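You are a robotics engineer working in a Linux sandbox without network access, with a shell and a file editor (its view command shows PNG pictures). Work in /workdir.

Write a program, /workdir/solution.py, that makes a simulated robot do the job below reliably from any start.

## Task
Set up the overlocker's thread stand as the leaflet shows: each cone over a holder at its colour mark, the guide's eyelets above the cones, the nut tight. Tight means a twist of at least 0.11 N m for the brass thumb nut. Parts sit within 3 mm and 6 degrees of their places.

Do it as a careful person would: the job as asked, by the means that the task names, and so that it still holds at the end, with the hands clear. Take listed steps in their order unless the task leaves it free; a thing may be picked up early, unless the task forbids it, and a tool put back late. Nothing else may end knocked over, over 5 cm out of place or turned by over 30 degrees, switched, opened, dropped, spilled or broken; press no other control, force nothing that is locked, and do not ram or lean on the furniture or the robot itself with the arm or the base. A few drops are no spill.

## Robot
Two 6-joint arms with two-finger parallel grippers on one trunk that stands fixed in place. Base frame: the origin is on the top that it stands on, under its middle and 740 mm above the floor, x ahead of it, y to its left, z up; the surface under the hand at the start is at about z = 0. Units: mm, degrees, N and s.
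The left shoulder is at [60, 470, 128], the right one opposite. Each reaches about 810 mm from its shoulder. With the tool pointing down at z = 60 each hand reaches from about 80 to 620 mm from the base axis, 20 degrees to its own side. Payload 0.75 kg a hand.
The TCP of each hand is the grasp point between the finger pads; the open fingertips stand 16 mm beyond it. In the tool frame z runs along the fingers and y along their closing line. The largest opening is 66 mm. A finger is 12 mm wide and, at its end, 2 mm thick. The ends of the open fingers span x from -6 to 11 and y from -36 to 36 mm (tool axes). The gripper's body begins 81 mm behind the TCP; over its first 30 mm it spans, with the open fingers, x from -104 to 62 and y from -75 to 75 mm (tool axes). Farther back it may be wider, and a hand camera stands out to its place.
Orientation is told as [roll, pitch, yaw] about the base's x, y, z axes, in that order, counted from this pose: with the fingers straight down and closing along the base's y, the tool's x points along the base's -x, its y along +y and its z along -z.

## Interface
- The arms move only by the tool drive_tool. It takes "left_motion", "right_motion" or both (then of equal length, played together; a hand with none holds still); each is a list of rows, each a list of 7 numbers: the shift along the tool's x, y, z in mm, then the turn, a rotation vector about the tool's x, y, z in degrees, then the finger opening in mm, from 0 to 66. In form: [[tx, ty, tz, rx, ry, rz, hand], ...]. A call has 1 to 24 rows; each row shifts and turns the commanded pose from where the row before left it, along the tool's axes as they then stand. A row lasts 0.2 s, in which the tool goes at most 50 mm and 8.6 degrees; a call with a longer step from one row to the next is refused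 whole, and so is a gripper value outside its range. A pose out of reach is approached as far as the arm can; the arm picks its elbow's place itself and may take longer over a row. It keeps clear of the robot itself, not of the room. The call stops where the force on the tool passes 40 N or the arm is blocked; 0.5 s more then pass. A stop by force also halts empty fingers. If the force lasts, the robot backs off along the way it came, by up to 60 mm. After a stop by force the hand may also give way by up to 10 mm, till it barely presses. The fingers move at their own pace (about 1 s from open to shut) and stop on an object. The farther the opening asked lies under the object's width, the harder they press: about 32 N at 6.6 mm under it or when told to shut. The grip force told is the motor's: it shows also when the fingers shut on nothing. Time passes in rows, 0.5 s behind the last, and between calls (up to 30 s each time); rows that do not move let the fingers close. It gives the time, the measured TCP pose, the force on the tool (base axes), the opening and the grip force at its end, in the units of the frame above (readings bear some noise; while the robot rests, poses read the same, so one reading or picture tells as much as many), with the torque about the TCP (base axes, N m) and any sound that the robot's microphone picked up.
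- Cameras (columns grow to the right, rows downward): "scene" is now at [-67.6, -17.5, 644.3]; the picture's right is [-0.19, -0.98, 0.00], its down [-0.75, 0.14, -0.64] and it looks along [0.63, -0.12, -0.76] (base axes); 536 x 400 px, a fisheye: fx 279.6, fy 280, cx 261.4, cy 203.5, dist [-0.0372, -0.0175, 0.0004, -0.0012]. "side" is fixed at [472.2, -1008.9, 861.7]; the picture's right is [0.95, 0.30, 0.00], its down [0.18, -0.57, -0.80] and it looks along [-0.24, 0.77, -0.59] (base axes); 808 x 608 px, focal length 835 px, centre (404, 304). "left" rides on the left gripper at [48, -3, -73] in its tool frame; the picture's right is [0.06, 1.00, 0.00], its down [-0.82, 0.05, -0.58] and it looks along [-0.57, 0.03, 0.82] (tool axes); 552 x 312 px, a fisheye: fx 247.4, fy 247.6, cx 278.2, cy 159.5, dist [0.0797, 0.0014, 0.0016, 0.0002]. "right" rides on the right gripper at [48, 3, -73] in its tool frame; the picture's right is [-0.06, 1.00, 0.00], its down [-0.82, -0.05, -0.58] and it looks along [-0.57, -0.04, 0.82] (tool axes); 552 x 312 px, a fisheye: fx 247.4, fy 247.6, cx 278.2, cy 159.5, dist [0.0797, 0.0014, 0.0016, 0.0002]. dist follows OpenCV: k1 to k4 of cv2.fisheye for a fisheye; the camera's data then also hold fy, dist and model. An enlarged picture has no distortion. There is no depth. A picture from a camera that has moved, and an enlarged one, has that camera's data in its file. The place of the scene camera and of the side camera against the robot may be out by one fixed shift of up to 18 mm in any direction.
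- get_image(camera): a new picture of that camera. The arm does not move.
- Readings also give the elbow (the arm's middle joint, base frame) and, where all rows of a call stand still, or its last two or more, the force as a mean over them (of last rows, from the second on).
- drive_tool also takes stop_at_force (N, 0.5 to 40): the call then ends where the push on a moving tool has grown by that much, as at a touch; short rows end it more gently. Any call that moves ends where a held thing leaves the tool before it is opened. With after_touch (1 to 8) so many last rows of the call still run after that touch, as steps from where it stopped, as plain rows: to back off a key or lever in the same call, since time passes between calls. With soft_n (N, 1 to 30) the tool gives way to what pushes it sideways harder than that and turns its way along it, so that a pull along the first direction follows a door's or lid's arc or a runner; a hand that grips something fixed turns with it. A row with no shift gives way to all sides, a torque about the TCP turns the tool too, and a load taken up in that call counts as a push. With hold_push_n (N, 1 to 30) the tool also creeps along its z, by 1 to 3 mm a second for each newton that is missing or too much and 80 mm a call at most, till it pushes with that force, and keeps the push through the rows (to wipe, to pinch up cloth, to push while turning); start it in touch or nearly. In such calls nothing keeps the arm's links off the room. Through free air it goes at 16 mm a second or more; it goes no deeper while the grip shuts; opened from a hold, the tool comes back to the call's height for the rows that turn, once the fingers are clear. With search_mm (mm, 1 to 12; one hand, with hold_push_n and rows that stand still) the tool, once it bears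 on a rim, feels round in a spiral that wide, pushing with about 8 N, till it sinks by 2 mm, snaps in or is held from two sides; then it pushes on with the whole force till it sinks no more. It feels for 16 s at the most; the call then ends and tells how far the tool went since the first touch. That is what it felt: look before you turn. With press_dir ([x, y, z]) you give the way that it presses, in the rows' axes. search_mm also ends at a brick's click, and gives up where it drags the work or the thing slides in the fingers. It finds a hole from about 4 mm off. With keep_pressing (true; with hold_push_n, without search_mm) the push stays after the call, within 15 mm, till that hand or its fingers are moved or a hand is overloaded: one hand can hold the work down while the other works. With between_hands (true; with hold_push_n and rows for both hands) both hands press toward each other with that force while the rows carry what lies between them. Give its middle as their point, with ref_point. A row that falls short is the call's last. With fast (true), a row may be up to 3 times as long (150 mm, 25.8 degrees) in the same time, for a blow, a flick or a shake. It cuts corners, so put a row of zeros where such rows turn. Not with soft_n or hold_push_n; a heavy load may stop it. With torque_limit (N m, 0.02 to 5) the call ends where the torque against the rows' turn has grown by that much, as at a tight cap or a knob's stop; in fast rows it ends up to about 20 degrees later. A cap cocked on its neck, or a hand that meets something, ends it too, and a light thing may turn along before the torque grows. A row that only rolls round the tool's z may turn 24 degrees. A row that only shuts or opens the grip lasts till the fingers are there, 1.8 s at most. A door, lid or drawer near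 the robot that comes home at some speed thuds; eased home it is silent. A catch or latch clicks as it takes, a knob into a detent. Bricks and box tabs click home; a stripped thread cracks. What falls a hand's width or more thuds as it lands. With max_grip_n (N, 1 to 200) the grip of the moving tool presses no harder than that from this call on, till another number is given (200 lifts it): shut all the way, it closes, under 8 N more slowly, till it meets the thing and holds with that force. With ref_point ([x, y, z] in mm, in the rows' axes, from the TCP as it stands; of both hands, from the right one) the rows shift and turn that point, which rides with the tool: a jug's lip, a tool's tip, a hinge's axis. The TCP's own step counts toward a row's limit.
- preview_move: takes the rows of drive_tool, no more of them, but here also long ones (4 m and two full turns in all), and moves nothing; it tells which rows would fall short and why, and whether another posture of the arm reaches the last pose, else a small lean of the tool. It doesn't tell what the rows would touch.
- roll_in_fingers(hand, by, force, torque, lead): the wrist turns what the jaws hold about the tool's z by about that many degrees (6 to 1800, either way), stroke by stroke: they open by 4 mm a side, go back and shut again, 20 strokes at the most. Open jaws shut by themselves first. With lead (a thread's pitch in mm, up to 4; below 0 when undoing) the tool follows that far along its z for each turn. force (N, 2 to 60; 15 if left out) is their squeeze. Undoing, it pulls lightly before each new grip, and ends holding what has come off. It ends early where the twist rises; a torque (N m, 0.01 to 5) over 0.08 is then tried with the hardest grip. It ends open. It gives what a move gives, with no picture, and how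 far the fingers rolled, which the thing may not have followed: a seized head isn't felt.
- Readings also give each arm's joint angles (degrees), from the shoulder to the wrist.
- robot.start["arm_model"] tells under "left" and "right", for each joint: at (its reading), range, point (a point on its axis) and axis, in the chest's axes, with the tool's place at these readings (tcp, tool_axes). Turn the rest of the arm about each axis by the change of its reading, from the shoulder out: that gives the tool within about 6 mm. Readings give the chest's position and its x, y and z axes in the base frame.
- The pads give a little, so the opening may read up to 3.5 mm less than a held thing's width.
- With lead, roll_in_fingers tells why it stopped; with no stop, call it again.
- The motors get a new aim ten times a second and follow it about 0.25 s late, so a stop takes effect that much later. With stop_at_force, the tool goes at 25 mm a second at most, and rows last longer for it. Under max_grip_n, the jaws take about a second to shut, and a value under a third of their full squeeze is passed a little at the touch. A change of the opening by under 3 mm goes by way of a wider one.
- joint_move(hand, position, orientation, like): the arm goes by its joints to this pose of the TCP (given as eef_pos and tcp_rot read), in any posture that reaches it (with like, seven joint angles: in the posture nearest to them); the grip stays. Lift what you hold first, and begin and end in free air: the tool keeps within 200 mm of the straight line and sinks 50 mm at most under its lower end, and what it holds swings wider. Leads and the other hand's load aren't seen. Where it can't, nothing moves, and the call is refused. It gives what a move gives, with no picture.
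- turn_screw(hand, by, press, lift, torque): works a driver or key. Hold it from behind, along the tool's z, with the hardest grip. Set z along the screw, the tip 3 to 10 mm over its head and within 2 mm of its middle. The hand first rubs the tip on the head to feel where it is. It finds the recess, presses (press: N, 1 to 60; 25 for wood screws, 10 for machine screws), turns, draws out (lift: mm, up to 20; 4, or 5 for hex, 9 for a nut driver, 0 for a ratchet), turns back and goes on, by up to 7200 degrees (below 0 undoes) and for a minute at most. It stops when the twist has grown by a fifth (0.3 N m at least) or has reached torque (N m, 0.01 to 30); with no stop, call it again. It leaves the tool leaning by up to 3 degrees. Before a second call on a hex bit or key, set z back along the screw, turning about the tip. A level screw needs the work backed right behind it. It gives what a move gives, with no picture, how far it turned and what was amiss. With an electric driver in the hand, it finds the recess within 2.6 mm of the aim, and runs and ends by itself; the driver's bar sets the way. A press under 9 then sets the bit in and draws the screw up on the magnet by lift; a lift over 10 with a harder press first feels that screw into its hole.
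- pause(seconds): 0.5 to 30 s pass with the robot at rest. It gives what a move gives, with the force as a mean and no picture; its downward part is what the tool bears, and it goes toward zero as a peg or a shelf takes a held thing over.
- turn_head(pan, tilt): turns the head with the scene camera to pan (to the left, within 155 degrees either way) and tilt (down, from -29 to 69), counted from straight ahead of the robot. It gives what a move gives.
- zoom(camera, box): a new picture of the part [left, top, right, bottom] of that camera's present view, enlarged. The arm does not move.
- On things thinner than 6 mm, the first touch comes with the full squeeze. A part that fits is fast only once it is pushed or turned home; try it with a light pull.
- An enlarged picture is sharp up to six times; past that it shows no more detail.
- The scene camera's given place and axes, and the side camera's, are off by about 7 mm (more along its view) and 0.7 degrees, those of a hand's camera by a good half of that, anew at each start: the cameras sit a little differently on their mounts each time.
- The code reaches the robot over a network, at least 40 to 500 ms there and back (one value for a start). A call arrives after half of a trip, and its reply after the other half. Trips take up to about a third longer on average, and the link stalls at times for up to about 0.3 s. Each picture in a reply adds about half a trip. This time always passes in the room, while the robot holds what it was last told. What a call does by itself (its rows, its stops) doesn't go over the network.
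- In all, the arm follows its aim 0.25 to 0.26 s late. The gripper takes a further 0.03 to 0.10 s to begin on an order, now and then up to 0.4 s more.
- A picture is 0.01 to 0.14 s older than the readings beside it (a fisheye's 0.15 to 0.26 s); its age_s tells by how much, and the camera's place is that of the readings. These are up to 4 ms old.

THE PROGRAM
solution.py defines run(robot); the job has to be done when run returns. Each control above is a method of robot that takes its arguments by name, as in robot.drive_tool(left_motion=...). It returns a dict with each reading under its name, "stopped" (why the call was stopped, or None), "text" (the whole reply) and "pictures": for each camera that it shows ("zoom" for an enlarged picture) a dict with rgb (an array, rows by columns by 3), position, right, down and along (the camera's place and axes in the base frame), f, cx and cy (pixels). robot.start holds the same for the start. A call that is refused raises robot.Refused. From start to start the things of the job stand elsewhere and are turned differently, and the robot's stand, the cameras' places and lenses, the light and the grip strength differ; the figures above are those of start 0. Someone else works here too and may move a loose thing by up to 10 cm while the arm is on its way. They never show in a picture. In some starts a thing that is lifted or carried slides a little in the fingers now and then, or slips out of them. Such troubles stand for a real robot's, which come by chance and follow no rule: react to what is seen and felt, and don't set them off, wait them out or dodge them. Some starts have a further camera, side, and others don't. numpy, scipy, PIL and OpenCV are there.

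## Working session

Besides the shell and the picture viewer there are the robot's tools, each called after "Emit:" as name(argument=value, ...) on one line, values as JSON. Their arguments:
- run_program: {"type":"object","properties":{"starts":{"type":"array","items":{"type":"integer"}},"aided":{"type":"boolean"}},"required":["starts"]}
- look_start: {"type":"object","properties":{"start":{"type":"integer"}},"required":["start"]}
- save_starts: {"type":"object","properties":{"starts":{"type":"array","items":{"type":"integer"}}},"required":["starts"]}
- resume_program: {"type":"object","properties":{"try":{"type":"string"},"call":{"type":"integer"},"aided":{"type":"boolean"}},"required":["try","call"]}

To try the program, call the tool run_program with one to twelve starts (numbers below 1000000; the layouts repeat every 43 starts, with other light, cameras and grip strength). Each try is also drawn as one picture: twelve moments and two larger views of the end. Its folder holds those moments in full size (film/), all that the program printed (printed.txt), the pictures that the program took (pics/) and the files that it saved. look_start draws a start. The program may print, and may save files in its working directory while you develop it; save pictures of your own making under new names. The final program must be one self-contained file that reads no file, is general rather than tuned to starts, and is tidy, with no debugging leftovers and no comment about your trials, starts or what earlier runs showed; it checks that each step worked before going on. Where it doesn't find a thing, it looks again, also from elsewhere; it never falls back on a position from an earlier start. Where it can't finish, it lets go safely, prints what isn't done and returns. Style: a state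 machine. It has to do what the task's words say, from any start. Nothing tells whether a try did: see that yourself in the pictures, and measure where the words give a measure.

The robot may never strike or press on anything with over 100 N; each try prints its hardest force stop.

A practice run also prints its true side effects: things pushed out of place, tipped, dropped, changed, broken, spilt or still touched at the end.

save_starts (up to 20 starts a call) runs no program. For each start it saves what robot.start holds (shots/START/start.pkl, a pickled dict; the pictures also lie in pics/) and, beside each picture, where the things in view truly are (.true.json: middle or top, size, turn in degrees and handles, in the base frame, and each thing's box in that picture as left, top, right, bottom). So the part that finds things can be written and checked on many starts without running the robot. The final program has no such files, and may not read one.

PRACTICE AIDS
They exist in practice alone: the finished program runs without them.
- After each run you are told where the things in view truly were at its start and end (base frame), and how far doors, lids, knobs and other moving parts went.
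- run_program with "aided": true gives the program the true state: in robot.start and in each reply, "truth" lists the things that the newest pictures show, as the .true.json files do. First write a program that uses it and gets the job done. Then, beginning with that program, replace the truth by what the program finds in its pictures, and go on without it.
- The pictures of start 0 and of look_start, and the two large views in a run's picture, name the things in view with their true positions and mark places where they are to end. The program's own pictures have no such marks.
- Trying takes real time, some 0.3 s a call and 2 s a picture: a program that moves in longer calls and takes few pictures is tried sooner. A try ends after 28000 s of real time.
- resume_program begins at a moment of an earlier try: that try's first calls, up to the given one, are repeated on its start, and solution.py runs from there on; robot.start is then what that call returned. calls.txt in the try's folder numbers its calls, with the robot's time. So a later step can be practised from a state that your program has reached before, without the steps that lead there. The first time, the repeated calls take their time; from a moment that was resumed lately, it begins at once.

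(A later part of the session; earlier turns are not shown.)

```bash
cd /workdir; ls; awk '/^#6[0-9][0-9] .*fetch NUT/,0' runs/053_start184/log.txt | cut -c1-170 | head -150
```

```text
P1.pkl
PF.pkl
PF2.pkl
S.pkl
al.py
build.sh
bundle.py
dev.py
ed.py
lint.py
lv.py
mont.py
pics
resume.txt
rough.py
rp.py
runs
shots
solution.py
src
src_old1
src_old2
src_old3
src_old4
src_old5
src_old6
src_old7
start0
t1.py
t10.py
t11.py
t12.py
t13.py
t2.py
t20.py
t21.py
t22.py
t23.py
t24.py
t3.py
t30.py
t31.py
t32.py
t33.py
t4.py
t40.py
t41.py
t42.py
t5.py
t50.py
t51.py
t6.py
t60.py
t61.py
t62.py
t63.py
t64.py
t7.py
t70.py
t71.py
t72.py
t73.py
t74.py
t75.py
t76.py
t77.py
t78.py
t79.py
t8.py
t80.py
t81.py
t82.py
t83.py
t84.py
t85.py
t9.py
truth.py
v
x
xlib.py
#615 t1020 r1296 fetch NUT right lean 0 turn 116 from [170. -75.   0.] to [ 347. -152.  195.] 
   move#618 r 3 [170. -74.  74.] err [0.5 0.1 2.3] slack 163 g 66.1
   find#620 sNUT 0.79 n143 [ 0.64 -0.33 -0.42 -0.36 -0.03  0.  ]
   move#621 r 2 [171. -72.  27.] err [-0.3  0.9  0.7] slack 177 g 45.9
   creep True calls 2 [0.35 3.01 8.85] -> [1.04 0.82 2.6 ]
   lower 2.6 [171.7 -74.1  18.2] F [-3.3 -6.7  1.6] g 45.9
   move#626 r 1 [172. -74.  50.] err [-0.1 -0.6 -0. ] slack 171 g 22.7
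#626 t1042 r1315 carry
   move#627 r 3 [ 349. -151.  237.] err [ 0.2 -0.8 -0.5] slack 68 g 22.7
#627 t1049 r1325 align
   find#629 sNUT 0.73 n95 [-0.17  0.27  0.05 -0.36  0.12  0.  ]
   stand True [-0.79  0.76  0.71  0.05 -0.02 -0.05]
   find#633 matenut 0.92 n196 [ 1.88  0.77 -0.86 -0.56  0.92 -0.17]
#633 t1056 r1339 insert
   move#634 r 1 [ 348. -151.  237.] err [ 0.1  0.1 -1.4] slack 69 g 22.7
   move#635 r 1 [ 347. -153.  231.] err [-0.2 -0.3  0.3] slack 75 g 22.7
   creep True calls 3 [-1.08 -1.33  7.38] -> [-0.69 -0.65  2.54]
   lower 10.5 [ -1.06   1.36 195.76  -0.82  -0.63   0.08] F [-6.6 -8.1 -3.5] g 22.7
   lower 2.8 [ -0.81   0.98 192.82  -1.45  -0.95   0.08] F [-7.9 -8.8 -4.7] g 22.7
#640 t1067 r1352 release
   move#643 r 1 [ 349. -150.  231.] err [-0.3 -0.1  1.2] slack 65 g 38.6
   move#644 r 1 [ 349. -149.  268.] err [0.4 0.7 0.5] slack 43 g 65.5
#644 t1075 r1359 check
   find#646 sNUT 0.81 n132 [ 0.01 -0.26 -3.61 -0.33 -0.27 -0.01]
   move#647 r 3 [ 295. -520.  250.] err [-1.8  0.3  1.3] slack 198 g 65.5
   HEAD#650 nut 0.87 n148 [ -4.15   2.68  -0.05  -0.01   0.09 -68.82]
PRINT check: the nut is not all the way down
#650 t1082 r1370 recover
#652 t1085 r1372 survey
#654 t1086 r1375 take_stock
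#654 t1086 r1375 choose
#654 t1086 r1375 fetch NUT right lean 0 turn 116 from [ 347. -153.  191.] to [ 347. -152.  195.] 
   move#656 r 3 [ 348. -151.  266.] err [-0.2 -2.2  1.4] slack 50 g 65.5
   find#658 sNUT 0.84 n139 [ 0.05 -0.29 -0.26 -0.21  0.23  0.05]
   move#659 r 2 [ 347. -153.  219.] err [-1.   1.4 -1.1] slack 83 g 45.6
   creep True calls 3 [-1.97  0.41  6.93] -> [-0.61  0.15  1.8 ]
   lower 1.8 [ 347.6 -151.1  209.3] F [-5.6 -5.6 -1.3] g 45.6
   move#665 r 1 [ 348. -151.  237.] err [ 0.8 -0.3 -0.9] slack 68 g 22.7
#665 t1104 r1392 carry
   move#666 r 3 [ 349. -151.  237.] err [0.7 1.  0.5] slack 67 g 22.7
#666 t1106 r1394 align
   find#668 sNUT 0.77 n100 [-0.18  0.26 -0.32 -0.33  0.29  0.  ]
   stand True [-0.32  1.02  1.91 -0.05 -0.04 -0.04]
   find#672 matenut 0.97 n208 [ 1.58  1.05  0.52 -0.74  0.7  -0.24]
#672 t1113 r1409 insert
   move#673 r 1 [ 348. -151.  237.] err [ 0.7  0.  -0.7] slack 68 g 22.7
   move#674 r 1 [ 347. -152.  231.] err [ 0.1  1.2 -0.4] slack 75 g 22.7
   creep True calls 2 [-0.69  0.21  6.68] -> [ 0.33 -0.09  0.53]
   lower 8.5 [ -1.42   2.17 195.86  -0.63  -0.54  -0.19] F [0.4 0.  6.1] g 22.7
   lower 2.9 [ -1.61   2.44 192.23  -1.07  -0.76  -0.19] F [-1.1 -2.2  4.4] g 22.7
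#678 t1122 r1421 release
   move#681 r 1 [ 350. -148.  230.] err [ 0.1  0.8 -1.8] slack 65 g 38.6
   move#682 r 1 [ 351. -147.  264.] err [ 0.1  0.6 -1.6] slack 45 g 65.5
#682 t1130 r1429 check
   find#684 sNUT 0.77 n130 [ 0.36 -0.74 -3.14 -0.07  0.14  0.04]
   move#685 r 3 [ 295. -520.  250.] err [-0.9  0.8  1.6] slack 197 g 65.5
   HEAD#688 nut 0.88 n151 [ -4.42   2.71  -0.05  -0.01   0.08 -68.85]
#688 t1137 r1439 take_stock
#688 t1137 r1439 choose
#688 t1137 r1439 straighten
   move#690 r 3 [ 349. -227.  251.] err [-0.2 -1.6 -0.2] slack 101 g 65.5
   stand True [-1.64  1.45  0.2   0.1  -0.04  0.03]
   move#694 r 1 [ 355. -227.  196.] err [ 0.4  0.7 -1.5] slack 131 g 65.5
   move#699 r 1 [ 349. -227.  196.] err [ 1.1  0.4 -0.2] slack 134 g 65.8
   move#705 r 1 [ 349. -228.  215.] err [-0.2  0.2  1.4] slack 123 g 31.1
   move#706 r 1 [ 348. -227.  252.] err [ 1.4 -0.2  0.3] slack 101 g 66.1
   find#708 sGUIDE 0.82 n459 [ 1.12  0.89  0.39 -0.06 -0.14  0.04]
#708 t1170 r1474 choose
#708 t1170 r1474 tighten
   move#710 r 3 [ 348. -151.  262.] err [-0.6  0.6 -1.4] slack 55 g 66.1
   find#712 matenut 0.95 n149 [ 0.82  1.08  0.73 -0.68  0.18 -0.05]
   move#713 r 1 [ 348. -151.  212.] err [ 0.2 -1.  -0.6] slack 81 g 38.1
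   wind#716 False [ 1.3 -0.4  1.6] 22.1
   wind#721 False [ 0.4 -0.6  0.6] 21.8
   wind#726 False [ 1.1 -0.2 -1.6] 22.1
   wind#731 False [0.3 0.2 1.5] 22.1
   wind#736 False [-0.2 -0.3  0.6] 21.8
   wind#741 False [-0.4 -0.8 -0.1] 22.1
   wind#746 False [ 0.2 -0.  -0.4] 21.8
   wind#751 False [ 0.4 -0.1  2.7] 21.8
   wind#756 False [ 1.  -0.5 -0.8] 21.8
   wind#761 False [-0.3 -0.5  0.5] 22.1
   wind#766 False [ 0.1 -0.7 -0.3] 21.8
   wind#771 False [ 0.7 -0.1 -0.1] 22.1
   wind#776 False [ 0.8 -0.2  2.1] 22.1
   wind#781 False [0.4 0.5 0.6] 22.1
   wind#786 False [-0.6 -0.   0.5] 22.1
   wind#791 False [ 0.1 -0.9  1.1] 22.1
   move#795 r 1 [ 348. -151.  232.] err [-0.1 -0.  -0.5] slack 70 g 33.0
   move#796 r 1 [ 348. -151.  262.] err [-0.1 -0.3  0.7] slack 52 g 66.1
#796 t1385 r1699 straighten
   move#798 r 3 [ 349. -227.  251.] err [ 0.9  0.1 -0.3] slack 99 g 66.1
   stand True [-0.86  1.12 -0.01 -0.03  0.04  0.04]
   move#802 r 1 [ 355. -227.  196.] err [-1.1 -0.9 -1.3] slack 132 g 66.1
   move#807 r 1 [ 349. -227.  196.] err [ 0.9 -0.1  1.6] slack 134 g 65.5
   move#813 r 1 [ 349. -227.  217.] err [-0.9  0.1  0.8] slack 123 g 31.1
   move#814 r 1 [ 348. -228.  253.] err [-0.2 -0.4  0.6] slack 102 g 66.1
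   find#816 sGUIDE 0.80 n455 [ 0.58  0.47  0.59 -0.07 -0.14  0.31]
#816 t1414 r1727 choose
#816 t1414 r1727 tighten
   move#818 r 3 [ 348. -151.  262.] err [-0.7  0.7 -1. ] slack 54 g 66.1
   find#820 matenut 0.94 n165 [ 0.13  0.54  0.73 -0.51  0.1   0.18]
   move#821 r 1 [ 348. -151.  212.] err [-0.3 -0.4  1.9] slack 82 g 38.1
   wind#824 False [0.7 0.2 0.9] 22.4
   wind#829 False [ 0.   1.1 -0.9] 22.1
   wind#834 False [0.9 0.4 3. ] 21.8
   wind#839 False [0.  0.5 0.4] 22.1
   wind#844 False [-0.5  0.8 -0.3] 22.1
   wind#849 False [0.1 0.9 1. ] 22.4
   wind#854 False [-0.1 -0.1  1.8] 22.7
   wind#859 False [0.5 0.4 0.8] 22.7
   wind#864 False [-0.3  0.3  0.4] 22.7
   wind#869 False [-0.9 -0.1 -0.4] 22.7
   wind#874 False [-0.9  0.9 -0.5] 22.4
   wind#879 False [-0.9  0.7 -0.5] 21.8
   wind#884 False [-0.   0.2  1.6] 22.1
   wind#889 False [-0.2  1.  -0. ] 22.1
   wind#894 False [-0.2  0.4  0.8] 22.1
   wind#899 False [-0.8 -0.1  0.7] 21.8
   wind#904 False [-0.8  0.1 -0.4] 22.1
   wind#909 False [-0.1  0.4 -0.4] 22.1
   wind#914 False [-0.5  0.5  0.3] 21.8
   wind#919 False [-0.7  0.8 -0.7] 22.1
   wind#924 False [0.3 0.4 1.9] 21.8
   wind#929 False [-0.4 -0.1  0.9] 21.8
   wind#934 False [-0.4  0.2  0.1] 21.8
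   wind#939 False [-0.4  0.7  0.2] 22.1
   wind#944 False [-0.5  0.5 -0.1] 22.1
   wind#949 False [-0.3 -0.7 -0.9] 21.8
   wind#954 False [ 0.3  0.6 -0.1] 22.1
   wind#959 False [-0.7 -0.1  1.1] 22.1
   wind#964 False [-0.8  0.6  0.1] 22.1
   move#968 r 1 [ 349. -151.  232.] err [-0.5  1.2 -1.2] slack 70 g 33.0
   move#969 r 1 [ 349. -150.  260.] err [-0.  -0.1 -0.8] slack 53 g 66.1
#969 t1788 r2125 straighten
   move#971 r 3 [ 349. -227.  251.] err [-0.6  1.5 -0.4] slack 100 g 66.1
   stand True [-0.14  1.06 -0.34  0.01  0.02  0.04]
   move#975 r 1 [ 355. -227.  196.] err [ 0.5 -0.4 -0.9] slack 131 g 66.1
   move#980 r 1 [ 349. -227.  196.] err [-0.7  0.6 -0.8] slack 135 g 65.8
   move#986 r 1 [ 348. -227.  215.] err [0.2 0.2 0.4] slack 124 g 31.1
   move#987 r 1 [ 348. -226.  251.] err [ 0.7 -0.2 -0.3] slack 102 g 66.1
   find#989 sGUIDE 0.85 n474 [ 0.7   0.4   0.5  -0.06 -0.12  0.03]
#989 t1819 r2158 choose
#989 t1819 r2158 finish
   move#990 r 3 [ 295. -520.  250.] err [0.2 0.7 0.5] slack 199 g 66.1
#990 t1824 r2162 report
PRINT Not done: the nut is not tight
PRINT end t1824 calls 990 seated 12 troubles {'carry': 1, 'check': 1}
```

```bash
cd /workdir; wc -l src/*.py; cat src/j_job.py
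```

```text
   113 src/a_base.py
   355 src/b_vision.py
   265 src/c_parts.py
    90 src/d_chain.py
   315 src/e_arm.py
   230 src/f_head.py
    69 src/g_hand.py
   312 src/h_plan.py
   172 src/i_scene.py
   560 src/j_job.py
  2481 total
# ----------------------------------------------------------------------------------- the job

MOST_TROUBLES = 30
MOST_MOVES = 8          # of one part
TIGHT = 0.15            # N m; the twist to which the nut is turned
RUN_DOWN = 1750.0       # degrees after which the nut is still clear of the guide
LONGEST_RUN = 5000.0
# From where the left hand's camera looks for lost parts: x, y and heading. The right mirrors it.
VANTAGES = ((260, 330, -40), (430, 260, -90), (150, 150, 0), (200, 450, 0))
# From where a hand's camera looks at the plate: off the arm's bearing, lean and height.
CALIBRATIONS = ((0, 0, 190), (-45, 12, 175), (45, 0, 200), (0, 25, 175), (20, 10, 220), (-20, 5, 230),
                (0, 15, 240))


class Job:
    """The state machine. Each state is a method that returns the next state."""

    def __init__(self, robot):
        self.robot, self.head, self.scene = robot, Head(robot), None
        self.arms = [Arm(robot, hand) for hand in ("left", "right")]
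        self.part = self.seat = self.grip = self.goal = None    # the transfer under way
        self.held = None            # the part's pose in the tool's frame while it is carried
        self.sag = 0.0              # how much lower than that it may hang
        self.attempts = 0           # to get the held part into its seat
        self.turned = 0.0           # how far the nut has been turned
        self.tight, self.square = False, True
        self.troubles = collections.Counter()   # by the name of the state

    def run(self):
        state = self.prepare
        while state:
            state = self.step(state)

    def step(self, state):
        try:
            return state()
        except (Trouble, self.robot.Refused, ValueError) as trouble:
            print(f"{state.__name__}: {trouble}")
            self.troubles[state.__name__] += 1
        if sum(self.troubles.values()) <= MOST_TROUBLES:
            return self.recover
        return self.report if state == self.finish else self.finish

    # Moves that several states use.

    def travel(self, arm, goal, opening=None):
        """Takes a hand to a pose: low if it carries a part, else over all that could stand there."""
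        balls = hand_balls(max(arm.opening, opening or 0))
        loaded = self.held is not None and arm is self.grip.arm
        if loaded:
            load = apply(self.held, self.part.kind.outline)
            load = np.r_[load, load - self.sag * arm.tool[2, :3]] if self.sag else load
            balls = np.r_[balls, np.c_[load, np.ones(len(load))]]
        height = 155.0 if apart(goal, arm.tool) > 110 and not loaded else 0.0
        room = self.scene.room(self.part if loaded else None)
        arm.move(*find_route(arm, goal, room, balls, height), opening=opening)

    def park(self, arm):
        if not arm.parked():
            self.travel(arm, arm.parking())

    def approach(self, arm, goal, opening=OPEN):
        """Takes an empty hand to a pose, once the other is out of the way."""
        self.park(self.arms[arm is self.arms[0]])
        arm.sync()
        self.travel(arm, goal, opening)

    def overlook(self, view=HEAD_VIEWS[0]):
        """Clears the head's view and takes a picture."""
        for arm in self.arms:
            self.park(arm)
        self.head.look(*view)

    def close_in(self):
        """Takes the hand before the part, and measures it from there; gives how far off it was."""
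        part, grip = self.part, self.grip
        self.approach(grip.arm, backed(grip.tool(part.pose), grip.standoff))
        for slack in (9, 28):
            seen = self.measure(grip.arm, part, part.pose, slack)
            if seen is not None:
                moved = norm(grip.tool(seen)[:3, 3] - grip.tool(part.pose)[:3, 3])
                part.place(seen)
                return moved
        part.doubt()
        raise Trouble(f"the {part.kind.name} is not where it was")

    def seize(self):
        """Grips the part that the hand stands before."""
        part, grip, arm = self.part, self.grip, self.grip.arm
        tool = grip.tool(part.pose)
        arm.move(backed(tool, grip.standoff - 25), arm.raised(tool, 8), opening=grip.opening, pace=0.5)
        arm.creep(grip.pad, apply(tool, grip.pad), gap=2, tolerance=1.0)
        arm.lower(apply(arm.tool, grip.pad)[2] - apply(tool, grip.pad)[2])
        arm.grip(0)
        if abs(arm.opening - grip.width) > 5.5:
            raise Trouble(f"the fingers miss the {part.kind.name}")
        self.held, self.sag = inv(arm.tool) @ part.pose, 0.0
        self.held[1, 3] -= apply(self.held, grip.pinch)[1]

    def confirm_hold(self):
        if not self.grip.arm.holds():
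            raise Trouble(f"the {self.part.kind.name} is not in the fingers")
        if self.grip.arm.opening < self.grip.width - 6 and not self.sag:
            raise Trouble(f"the {self.part.kind.name} has slid till the fingers hold only its tip")

    def foot_height(self):
        return (self.grip.arm.tool @ self.held)[2, 3]

    def carrying_at(self, height):
        """The tool's pose with the held part over its goal, its foot at this height."""
        return shifted(self.goal, UP * (height - self.goal[2, 3])) @ inv(self.held)

    def enter(self, mouth):
        """Lowers the held part into a mouth at this height; if it bears on the rim, tries beside."""
        arm, foot, tool = self.grip.arm, self.held[:3, 3], self.carrying_at(mouth)
        hops = [y * Y_AXIS for y in (1.4, -1.4, 2.8, -2.8)]
        if mouth == self.part.kind.mouth:
            hops = [1.7 * level(a) for a in range(0, 360, 60)]
            arm.move(shifted(tool, HOVER * UP), pace=0.3)
        for hop in [np.zeros(3)] + hops:
            aim = shifted(tool, self.goal[:3, :3] @ hop)
            arm.move(arm.raised(aim, 7), pace=0.15)
            arm.creep(foot, apply(aim, foot), gap=2.5, tolerance=0.5)
            arm.lower(self.foot_height() - mouth + 8)
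            for turn, radius in enumerate((2.5, 4)):
                if self.foot_height() > mouth - 3.5:
                    arm.stir(foot, radius, 180 * turn)
            if self.foot_height() < mouth - 3.5:
                return True
            arm.lower(-4)
        return False

    def sink(self):
        """Takes the held part down from its mouth into its seat; True if it gets there."""
        arm, kind, foot = self.grip.arm, self.part.kind, self.held[:3, 3]
        tool = self.carrying_at(kind.seat)
        if kind in CONES.values():      # it has play on its holder
            arm.move(arm.raised(tool, 6), pace=0.2)
            arm.creep(foot, apply(tool, foot), gap=2, tolerance=0.6)
            arm.lower(self.foot_height() - kind.seat + 1)
        elif kind is NUT:
            arm.lower(self.foot_height() - kind.seat + 2)
        else:
            drift = ((arm.tool @ self.held) - self.goal)[:3, 3] * (1, 1, 0)
            arm.move(shifted(tool, drift / 2 + 2 * UP), pace=0.2, free=False)
            arm.lower(min(self.foot_height() - kind.seat + 8, 16))
        return self.foot_height() < kind.seat + 3.5

    # Looks that several states use.

    def measure(self, arm, part, guess, slack, turn=3):
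        """The pose of a part at rest, which may be off the guess by slack and turn, or None."""
        kind, step, shift = part.kind, max(1, slack / 14), max(8, slack)
        sight = Sight(arm, grown(apply(guess, kind.outline), slack + 4))
        if part.astray():
            near = around(guess, pose(apply(guess, kind.height / 2 * UP)), sliding(slack, step, 9, 3))
            sigma = (shift, shift, shift, 8, 8, 8)
        else:
            near = guess @ twists(sliding(slack, step, turn * bool(kind.period), turn / 3))
            sigma = (shift, shift, 2, 0.5, 0.5, turn)
        seen = sight.find(kind.shape, guess, sigma, near, self.scene.things(part))
        return seen.pose if seen.support > 0.62 and seen.count > 30 else None

    def measure_hold(self):
        """The part's pose in the tool's frame, or None. It may have slid or swung in the fingers."""
        arm, kind = self.grip.arm, self.part.kind
        slides = grid((14, 2), (0, 1), (20, 2), (0, 1), (24, 4)) + (0, 0, 14, 0, 0)
        for offsets, slack in ((grid((4, 1), (1, 1), (5, 1), (0, 1), (6, 1.5)), 3), (slides, 15)):
            guess = arm.tool @ self.held
            sight = Sight(arm, grown(apply(guess, kind.outline), 2 * slack))
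            near = around(guess, sight.tool @ pose(PINCH), offsets)
            seen = sight.find(kind.shape, guess, [slack] * 6, near, self.scene.things(self.part))
            if seen.support > 0.66:
                return inv(sight.tool) @ seen.pose
        return None

    def fix_stand(self, arm):
        """Calibrates an arm on the plate and on what stands on it."""
        stand, loaded = self.scene.stand, self.held is not None
        shape, others = self.scene.landmark(self.part if loaded else None)
        others += [(self.part.kind.shape, arm.tool @ self.held)] if loaded else []
        outline = apply(stand, shape.edges(apply(inv(stand), arm.tool[:3, 3]))[:, :3])
        return Sight(arm, outline).fix_stand(shape, stand, others)

    def fix_stud(self, arm, kind, where):
        """Corrects an arm by where its camera sees the stud, past the guide or the nut at a pose."""
        stud = self.scene.stand @ pose(NUT.mouth * UP)
        sight = Sight(arm, apply(stud, np.r_[grown(0 * UP, 25), grown(-45 * UP, 45)]))
        others = [(cone.shape, self.scene.part_of(cone).pose) for cone in CONES.values()]
        near = stud @ twists(grid((4, 1), (4, 1), (3, 1.5), (0, 1), (0, 1), (4.5, 1.5)))
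        seen = sight.find(MATES[kind], stud, (2, 2, 2, 0.8, 0.8, 3), near,
                          others + [(kind.shape, where)])
        if seen.support > 0.6 and seen.count > 40:
            arm.foot = arm.foot + (stud - seen.pose)[:3, 3]

    def eyes(self):
        """Cameras at one place after another: the head's turned about, then the hands'."""
        for view in HEAD_VIEWS:
            self.overlook(view)
            yield self.head
        for arm, (x, y, yaw) in itertools.product(self.arms, VANTAGES):
            side = np.sign(arm.chain.shoulder[1])
            tool = pose((x, side * y, 270), tool_rotation(side * yaw))
            if ease(arm, [tool], self.scene.room(), hand_balls(OPEN)) > 0.7:
                self.approach(arm, tool)
                yield HandEye(arm, self.head)

    def follow_traces(self, part, visited):
        """Takes a hand's camera to each place where a lost part may be, the latest first."""
        for trace in part.traces[::-1]:
            place = apply(trace, part.kind.height / 2 * UP) * (1, 1, 0) + 20 * UP
            if part.pose is None and all(norm(place - other) > 60 for other in visited):
                visited.append(place)
                views = views_of(self.arms, place, [self.scene.robot_body] + self.scene.things())
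                if views:
                    arm, tool = views[(part.searches + part.doubts) % len(views)]
                    self.approach(arm, tool)
                    self.scene.seek_near(HandEye(arm, self.head), part, place)

    def plan(self, seat, early=False):
        """Sets up a transfer for a seat, or to a spot on the way there; False if there is none.

        Early, it sets up only a transfer of a part that the steps before it would put out of reach."""
        def rooms(part):
            now = self.scene.room(part)
            return now, self.scene.room_at(seat.step) if early else now

        parts = sorted((part for part in self.scene.loose(seat.kind) if not part.astray()),
                       key=lambda part: apart(part.pose, seat.pose))
        plans = [(plan_transfer(self.arms, seat.kind, part.pose, seat.pose, rooms(part)[1]), part)
                 for part in parts]
        best, part = max(plans, key=lambda plan: plan[0].score, default=(Transfer(), None))
        if best.score < 0.5 and parts and parts[0].moves < MOST_MOVES:
            relay = plan_relay(self.arms, seat.kind, parts[0].pose, seat.pose, *rooms(parts[0]))
            if relay.score > 1.35 * best.score:
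                return self.adopt(relay, parts[0])
        if early and part:
            part.cleared = best.score > 0
            return False
        return self.adopt(best, part, seat) or any(self.rescue(part) for part in parts)

    def rescue(self, part):
        """Sets up a transfer to a free spot for a part in a bad place; False if there is none."""
        seat = next(seat for seat in self.scene.open_seats() if seat.kind is part.kind)
        room = self.scene.room(part)
        grips = any_grips(self.arms, part.kind, part.pose, room) if part.moves < MOST_MOVES else []
        return self.adopt(plan_rescue(part.kind, grips, part.pose, seat.pose, room), part)

    def adopt(self, transfer, part, seat=None):
        self.part, self.seat, self.grip, self.goal = part, seat, transfer.grip, transfer.goal
        return transfer.score > 0

    # The states.

    def prepare(self):
        """Parks the arms, and finds the stand and its colour marks."""
        for arm in self.arms:
            arm.sync()
            arm.move(arm.parking(), opening=OPEN)
        for pan, tilt in HEAD_VIEWS:
            self.head.look(pan, tilt)
            if (stand := self.head.find_plate()) is not None:
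                self.scene = Scene(self.arms, stand, self.head.marks(stand))
                return self.survey
        raise Trouble("the plate is not to be seen")

    def survey(self):
        self.overlook()
        return self.take_stock

    def take_stock(self):
        """Makes sure that each loose part is where it was, and looks for those that are not."""
        self.scene.verify(self.head)
        self.scene.seek(self.head)
        if not any(part.pose is None or part.dropped for part in self.scene.parts):
            self.head.remember()
        return self.calibrate if any(len(arm.sightings) < 2 for arm in self.arms) else self.choose

    def calibrate(self):
        """Each hand's camera looks at its fingertips and at the plate from several postures."""
        middle = apply(self.scene.stand, PLATE_MIDDLE)
        for arm, (i, (askew, lean, height)) in itertools.product(self.arms, enumerate(CALIBRATIONS)):
            yaw = heading(middle - arm.chain.shoulder) + askew
            place = middle - (90 + 3 * lean) * level(yaw) + height * UP
            tool = arm.drawn_in(pose(place, tool_rotation(yaw, lean)), 0, slack=45)
            enough = len(arm.sightings) >= 4 and arm.finger_fits
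            if enough or ease(arm, [tool], self.scene.room(), hand_balls(OPEN)) < 1:
                continue
            self.approach(arm, tool, 30 if i % 2 else OPEN)
            if len(arm.finger_fits) < 2:
                tips = itertools.product((-15, 15), vec(1, -1) * (arm.opening / 2 + 16), (22, -10))
                Sight(arm, apply(arm.tool, list(tips))).fix_fingers()
            self.fix_stand(arm)
        if any(len(arm.sightings) < 2 for arm in self.arms):
            raise Trouble("a hand's camera does not find the plate")
        return self.choose

    def choose(self):
        """Picks what to do next: the first open seat's part, or what is left once all are seated."""
        seats, self.grip = self.scene.open_seats(), None
        if not self.square:
            return self.straighten
        if not seats:
            return self.finish if self.tight or self.turned >= LONGEST_RUN else self.tighten
        step = seats[0].step
        if any(part.searches < 1 + (part.kind in STEPS[step]) for part in self.scene.lost()):
            return self.search
        if any(self.rescue(part) for part in self.scene.parts if part.astray()):
            return self.fetch
        for seat in seats[-2:]:
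            if 0 < step < seat.step and not self.scene.part_of(seat.kind).cleared:
                if self.plan(seat, early=True):
                    return self.fetch
        for seat in seats:
            if seat.step == step and self.plan(seat):
                return self.fetch
        doubtful = [part for kind in STEPS[step] for part in self.scene.loose(kind)]
        if not doubtful:
            return self.finish
        for part in doubtful:
            part.doubt()
        raise Trouble(f"no {doubtful[0].kind.name} is within reach")

    def search(self):
        """Looks for the lost parts from other places, and closely where there is a trace of them."""
        visited = collections.defaultdict(list)
        for eye in self.eyes():
            self.scene.seek(eye, thorough=True)
            for part in self.scene.lost():
                self.follow_traces(part, visited[part])
            if not self.scene.lost():
                break
        for part in self.scene.lost():
            part.searches += 1
        return self.choose

    def fetch(self):
        """Looks at the part from close by, grips it and lifts it."""
        if self.close_in() > 8:
            return self.choose
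        arm, lift = self.grip.arm, lift_for(self.part.kind, self.part.pose)
        self.seize()
        arm.move(shifted(arm.tool, UP * lift), pace=0.4, free=False)
        self.confirm_hold()
        self.attempts = 0
        return self.carry

    def carry(self):
        """Takes the part over its goal."""
        height = self.part.kind.mouth if self.seat else self.goal[2, 3] + self.sag
        hover = self.carrying_at(height + HOVER)
        if self.seat and self.part.kind is GUIDE:       # it would hide the stud
            hover = shifted(hover, -22 * self.goal[:3, 0])
        self.travel(self.grip.arm, hover)
        self.confirm_hold()
        return self.align

    def align(self):
        """Measures how the part sits in the fingers, and where the stand is."""
        arm, kind, held = self.grip.arm, self.part.kind, self.measure_hold()
        self.confirm_hold()
        if held is None and self.seat:
            raise Trouble(f"the {kind.name} does not sit well in the fingers")
        if held is not None:
            change, self.held = untwist(inv(self.held) @ held), held
            if max(norm(change[:3]), norm(change[3:5])) > 7 and self.attempts < 4:
                self.attempts += 1
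                return self.carry
        self.fix_stand(arm)
        if self.seat and kind in MATES:
            self.fix_stud(arm, kind, arm.tool @ self.held)
        return self.insert if self.seat else self.set_down

    def insert(self):
        """Puts the part into its seat; where that fails, it rises for another look."""
        kind = self.part.kind
        mouths = [kind.mouth] + [UPPER.seat + UPPER_TENON] * (kind is GUIDE)
        if all(self.enter(mouth) for mouth in mouths) and self.sink():
            self.confirm_hold()
            return self.release
        self.grip.arm.move(self.carrying_at(kind.mouth + HOVER), pace=0.3, free=False)
        self.attempts += 1
        if self.attempts >= 4:
            raise Trouble(f"the {kind.name} does not go into its seat")
        return self.carry

    def set_down(self):
        """Sets the part on the table."""
        arm, height = self.grip.arm, self.goal[2, 3]
        arm.move(arm.raised(self.carrying_at(height), 5 + self.sag), pace=0.15)
        arm.settle(self.foot_height() - height + 3)
        self.confirm_hold()
        return self.release

    def release(self):
        self.part.put(self.goal)
        self.held = None
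        self.grip.arm.withdraw(self.grip.standoff)
        return self.check if self.seat else self.survey

    def check(self):
        """Looks whether the part is in its seat, from the hand and then from the head."""
        part, seat, height = self.part, self.seat, self.goal[2, 3]
        on_masts = part.kind in MATES       # these may be left leaning
        near = self.measure(self.grip.arm, part, self.goal, 14 if on_masts else 6, 6)
        part.pose = self.goal if near is None else near
        self.overlook()
        seen = self.head.examine(part.kind, upright(*part.pose[:2, 3], height, yaw_of(self.goal)),
                                 self.scene.things(part), sigma=(8, 8, 0.3, 0.2, 0.2, 4))
        if seen.support < 0.75 and near is None:
            part.lose(dropped=True)
            raise Trouble(f"the {part.kind.name} is not where it was put")
        if abs(part.pose[2, 3] - height) > 3.5:
            raise Trouble(f"the {part.kind.name} is not all the way down")
        best = near if seen.support < 0.75 else seen.pose
        part.pose = upright(*best[:2, 3], height, yaw_of(best))
        off = apart(part.pose, seat.pose)
        if off > (16 if on_masts else 5):
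            raise Trouble(f"the {part.kind.name} is {off:.0f} mm off its seat")
        if part.kind in CONES.values() and off > 2 and self.attempts < 6:
            return self.centre
        part.seat, part.dropped, self.square = seat, False, not on_masts or off < 3.5
        return self.take_stock

    def centre(self):
        """Shifts a cone in its play on the holder, by as much as it was seen off its seat."""
        part, seat = self.part, self.seat.pose
        off = (part.pose - seat)[:2, 3]
        self.attempts += 2
        self.close_in()
        self.goal = upright(*(part.pose[:2, 3] - off), seat[2, 3], yaw_of(part.pose))
        self.seize()
        self.sink()
        return self.release

    def tighten(self):
        """Turns the nut down stroke by stroke, till it has twice resisted with the full twist.

        The strokes carry the guide round in its play, so it is set straight shortly before the
        nut clamps it, and again at the end."""
        nut = self.scene.part_of(NUT)
        pinch = nut.seat.pose[:3, 3] + (NUT_TOP - THREAD_LENGTH) * UP
        self.grip = stroke = plan_stroke(self.arms, pinch, self.scene.room_at(STEPS.index([LOWER])))
        arm, stops = stroke.arm, 0
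        self.approach(arm, backed(stroke.tool(0), 50))
        self.fix_stud(arm, NUT, nut.pose)
        arm.move(stroke.tool(0), opening=38, pace=0.3)
        pause_at, self.square = RUN_DOWN if self.turned < RUN_DOWN else LONGEST_RUN, False
        while stops < 2 and self.turned < pause_at:
            arm.follow(arm.joints_for(stroke.arc(stroke.swing)))
            arm.grip(0)
            if abs(arm.opening - NUT.widths[0]) > 4:
                raise Trouble("the fingers miss the nut")
            resists = arm.wind(stroke.arc(-stroke.swing, 4 if stops else 7.5, press=1.5), TIGHT)
            arm.grip(33)
            arm.sync()
            stops = stops + 1 if resists else 0
            self.turned += 0 if resists else 2 * stroke.swing
        arm.follow(arm.joints_for(stroke.arc(0)))
        arm.withdraw()
        self.tight = stops == 2
        nut.pose = shifted(nut.seat.pose, -THREAD_LENGTH * UP)
        return self.straighten

    def straighten(self):
        """Grips the guide's bar as it should stand: that turns it and rights the masts.

        While it is loose it is first turned too far by its play, so that the masts come along."""
        guide = self.scene.part_of(GUIDE)
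        seat, room = guide.seat.pose, self.scene.room_at(guide.seat.step)
        grips = [Grip(arm, GUIDE, turn, lean, (1, y, 0)) for arm in self.arms for y in (78, -78)
                 for turn in (90, -90) for lean in (0, 10, 20, 30, 40, -10, -20, -30)]
        self.grip = grip = max(grips, key=lambda grip: grip.rate(seat, room))
        arm = grip.arm
        self.approach(arm, backed(grip.tool(seat), grip.standoff))
        self.fix_stand(arm)
        for angle in (0,) if self.tight else (GUIDE_PLAY, 0):
            arm.grip(OPEN)
            arm.move(grip.tool(seat @ upright(0, 0, 0, angle)), pace=0.3)
            arm.grip(30)
            arm.grip(0)
            arm.relax()
        arm.withdraw(grip.standoff)
        seen = self.measure(arm, guide, seat, 4)
        most = min(4.0, 1.1 + 0.5 * self.troubles["straighten"])
        if seen is None or apart(seen, seat) > 3 or abs(yaw_of(inv(seat) @ seen)) > most:
            raise Trouble("the guide does not stand straight")
        guide.pose, self.square = seen, True
        return self.check_nut if self.tight else self.choose

    def check_nut(self):
        """Looks whether the tight nut bears on the guide."""
        down = self.scene.part_of(GUIDE).pose @ pose(GUIDE_TOP * UP)
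        sight = Sight(self.grip.arm, apply(down, grown(8 * UP, 22)))
        seen = sight.find(NUT.shape, down, (0.3, 0.3, 4, 0.3, 0.3, 1),
                          down @ twists(grid((1, 1), (1, 1), (6, 0.5))))
        if seen.support > 0.6 and (seen.pose - down)[2, 3] > 2:
            self.tight = False
            raise Trouble("the nut sticks above the guide")
        return self.choose

    def recover(self):
        """After a trouble: sets a held part aside or frees the hands, and takes stock anew."""
        grip, next_state = self.grip, self.survey if self.scene else self.prepare
        if grip:
            grip.arm.failures[grip.kind, grip.lean] += 1
        for arm in self.arms:
            arm.sync()
        if self.held is not None:
            grip.arm.grip(0)
            if grip.arm.holds():
                return self.set_aside
            if self.seat and apart(grip.arm.tool @ self.held, self.goal) < 15:
                next_state = self.check     # it may have fallen into its seat
            self.part.lose(dropped=True)
            self.part.traces.append(grip.arm.tool @ self.held)
            self.held = None
        for arm in self.arms:
            if not arm.parked():
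                with contextlib.suppress(Trouble):      # the arm may be at the end of its range
                    arm.withdraw()
                    arm.unflip()
        return next_state

    def set_aside(self):
        """Finds a free spot for the held part, which may have slid to the end of the fingers."""
        arm, kind = self.grip.arm, self.part.kind
        now, room = arm.tool @ self.held, self.scene.room(self.part)
        self.sag = min(35.0, kind.height - self.grip.pinch[2] + 4)
        if self.seat and apart(now, self.goal) < 20 and now[2, 3] < kind.mouth + HOVER / 2:
            arm.move(shifted(arm.tool, UP * lift_for(kind, now)), pace=0.3, free=False)
        self.grip.held = self.held
        transfer = plan_rescue(kind, [(1.0, self.grip)], now, now, room)
        if transfer.score <= 0:
            raise Trouble(f"there is no spot for the {kind.name}")
        self.adopt(transfer, self.part)
        return self.carry

    def finish(self):
        """Lets go of all and clears the hands."""
        if self.held is not None:
            self.grip.arm.put_down(self.foot_height())
            self.held = None
        for arm in self.arms if self.scene else ():
            if arm.aim_opening < OPEN:
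                arm.withdraw()
            self.park(arm)
        return self.report

    def report(self):
        undone = ["the stand is not found"]
        if self.scene:
            undone = [f"no {seat.kind.name} in its seat" for seat in self.scene.open_seats()]
        undone += ["the nut is not tight"] * (not self.tight)
        undone += ["the guide is askew"] * (not self.square)
        print("Not done: " + "; ".join(undone) if undone else "The thread stand is set up.")


def run(robot):
    Job(robot).run()
```

```bash
cd /workdir; ls runs/053_start184; ls runs/053_start184/film; cat runs/053_start184/printed.txt | tail; grep -n "NUT\b\|NUT_\|THREAD_LENGTH\|GUIDE_TOP" src/c_parts.py; for r in runs/053_start1*; do echo $r; grep -A1 " check$" $r/log.txt | grep sNUT; grep -c wind $r/log.txt; done
```

```text
calls.txt
ck
film
film.png
log.txt
pics
printed.txt
solution.py
views.pkl
00_0s.png
01_61s.png
02_149s.png
03_278s.png
04_475s.png
05_615s.png
06_757s.png
07_990s.png
08_1200s.png
09_1403s.png
10_1638s.png
11_1824s.png
#225 carry: stopped in row 9 (left hand): the held thing left the tool; the commanded pose is now the measured one
#650 check: the nut is not all the way down
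#990 Not done: the nut is not tight
#990 end t1824 calls 990 seated 12 troubles {'carry': 1, 'check': 1}
11:GUIDE_TOP, NUT_TOP, HOLDER_TOP, CONE_TOP = 14.0, 12.0, 40.0, 110.0
12:THREAD_LENGTH = 5.0     # the nut drops onto the stud till it is this far over the guide
82:    shape.box((0, 0, GUIDE_TOP / 2), (16, 260, GUIDE_TOP), 2)
83:    shape.rectangle((0, 0, GUIDE_TOP), (6.7, 12.7), DARK)
93:    shape.lathe([(11, 0), (11.4, 0.4), (11.4, NUT_TOP - 0.4), (11, NUT_TOP)], creases={3: EITHER})
94:    shape.circle(vec(0, 0, NUT_TOP), 2.75, DARK)
243:NUT = PartKind("nut", nut_shape(), {
244:    "brass": [(*(6.5 * level(a))[:2], NUT_TOP) for a in range(0, 360, 60)],
247:    seat=GUIDE.seat + GUIDE_TOP + THREAD_LENGTH)
252:NUT.may_fall(90, (35,), shifts=(-2.5,))
256:         for kind, first, second in ((GUIDE, LOWER, UPPER), (NUT, UPPER, GUIDE))}
runs/053_start179
   find#689 sNUT 0.86 n155 [-1.36  0.87  0.3   0.26  0.01 -0.16]
21
runs/053_start180
   find#607 sNUT 0.91 n165 [-1.27  0.35  0.6   0.01  0.08 -0.02]
21
runs/053_start181
   find#561 sNUT 0.88 n159 [-0.79 -0.15 -0.11 -0.12  0.28  2.91]
22
runs/053_start182
   find#534 sNUT 0.84 n148 [ 0.07  0.49 -0.89  0.36 -0.1  -0.06]
23
runs/053_start183
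   find#568 sNUT 0.88 n159 [ 0.33 -0.82 -0.21  0.19 -0.02 -0.07]
22
runs/053_start184
   find#646 sNUT 0.81 n132 [ 0.01 -0.26 -3.61 -0.33 -0.27 -0.01]
   find#684 sNUT 0.77 n130 [ 0.36 -0.74 -3.14 -0.07  0.14  0.04]
45
runs/053_start185
   find#685 sNUT 0.78 n140 [-0.12 -0.48 -0.03 -0.1  -0.07  0.02]
22
runs/053_start186
   find#508 sNUT 0.84 n152 [-1.13  0.21  0.14  0.24  0.03  0.11]
21
runs/053_start187
   find#552 sNUT 0.88 n155 [ 0.09 -0.04 -0.9   0.18 -0.08  0.01]
22
runs/053_start188
   find#565 sNUT 0.79 n143 [ 1.43 -1.04  0.64 -0.03  0.05 -0.09]
22
runs/053_start189
   find#566 sNUT 0.87 n149 [-0.2   0.74 -1.9  -0.1  -0.06 -3.09]
21
runs/053_start190
   find#561 sNUT 0.86 n155 [-0.53 -0.8   0.03 -0.27  0.04  0.04]
22
```

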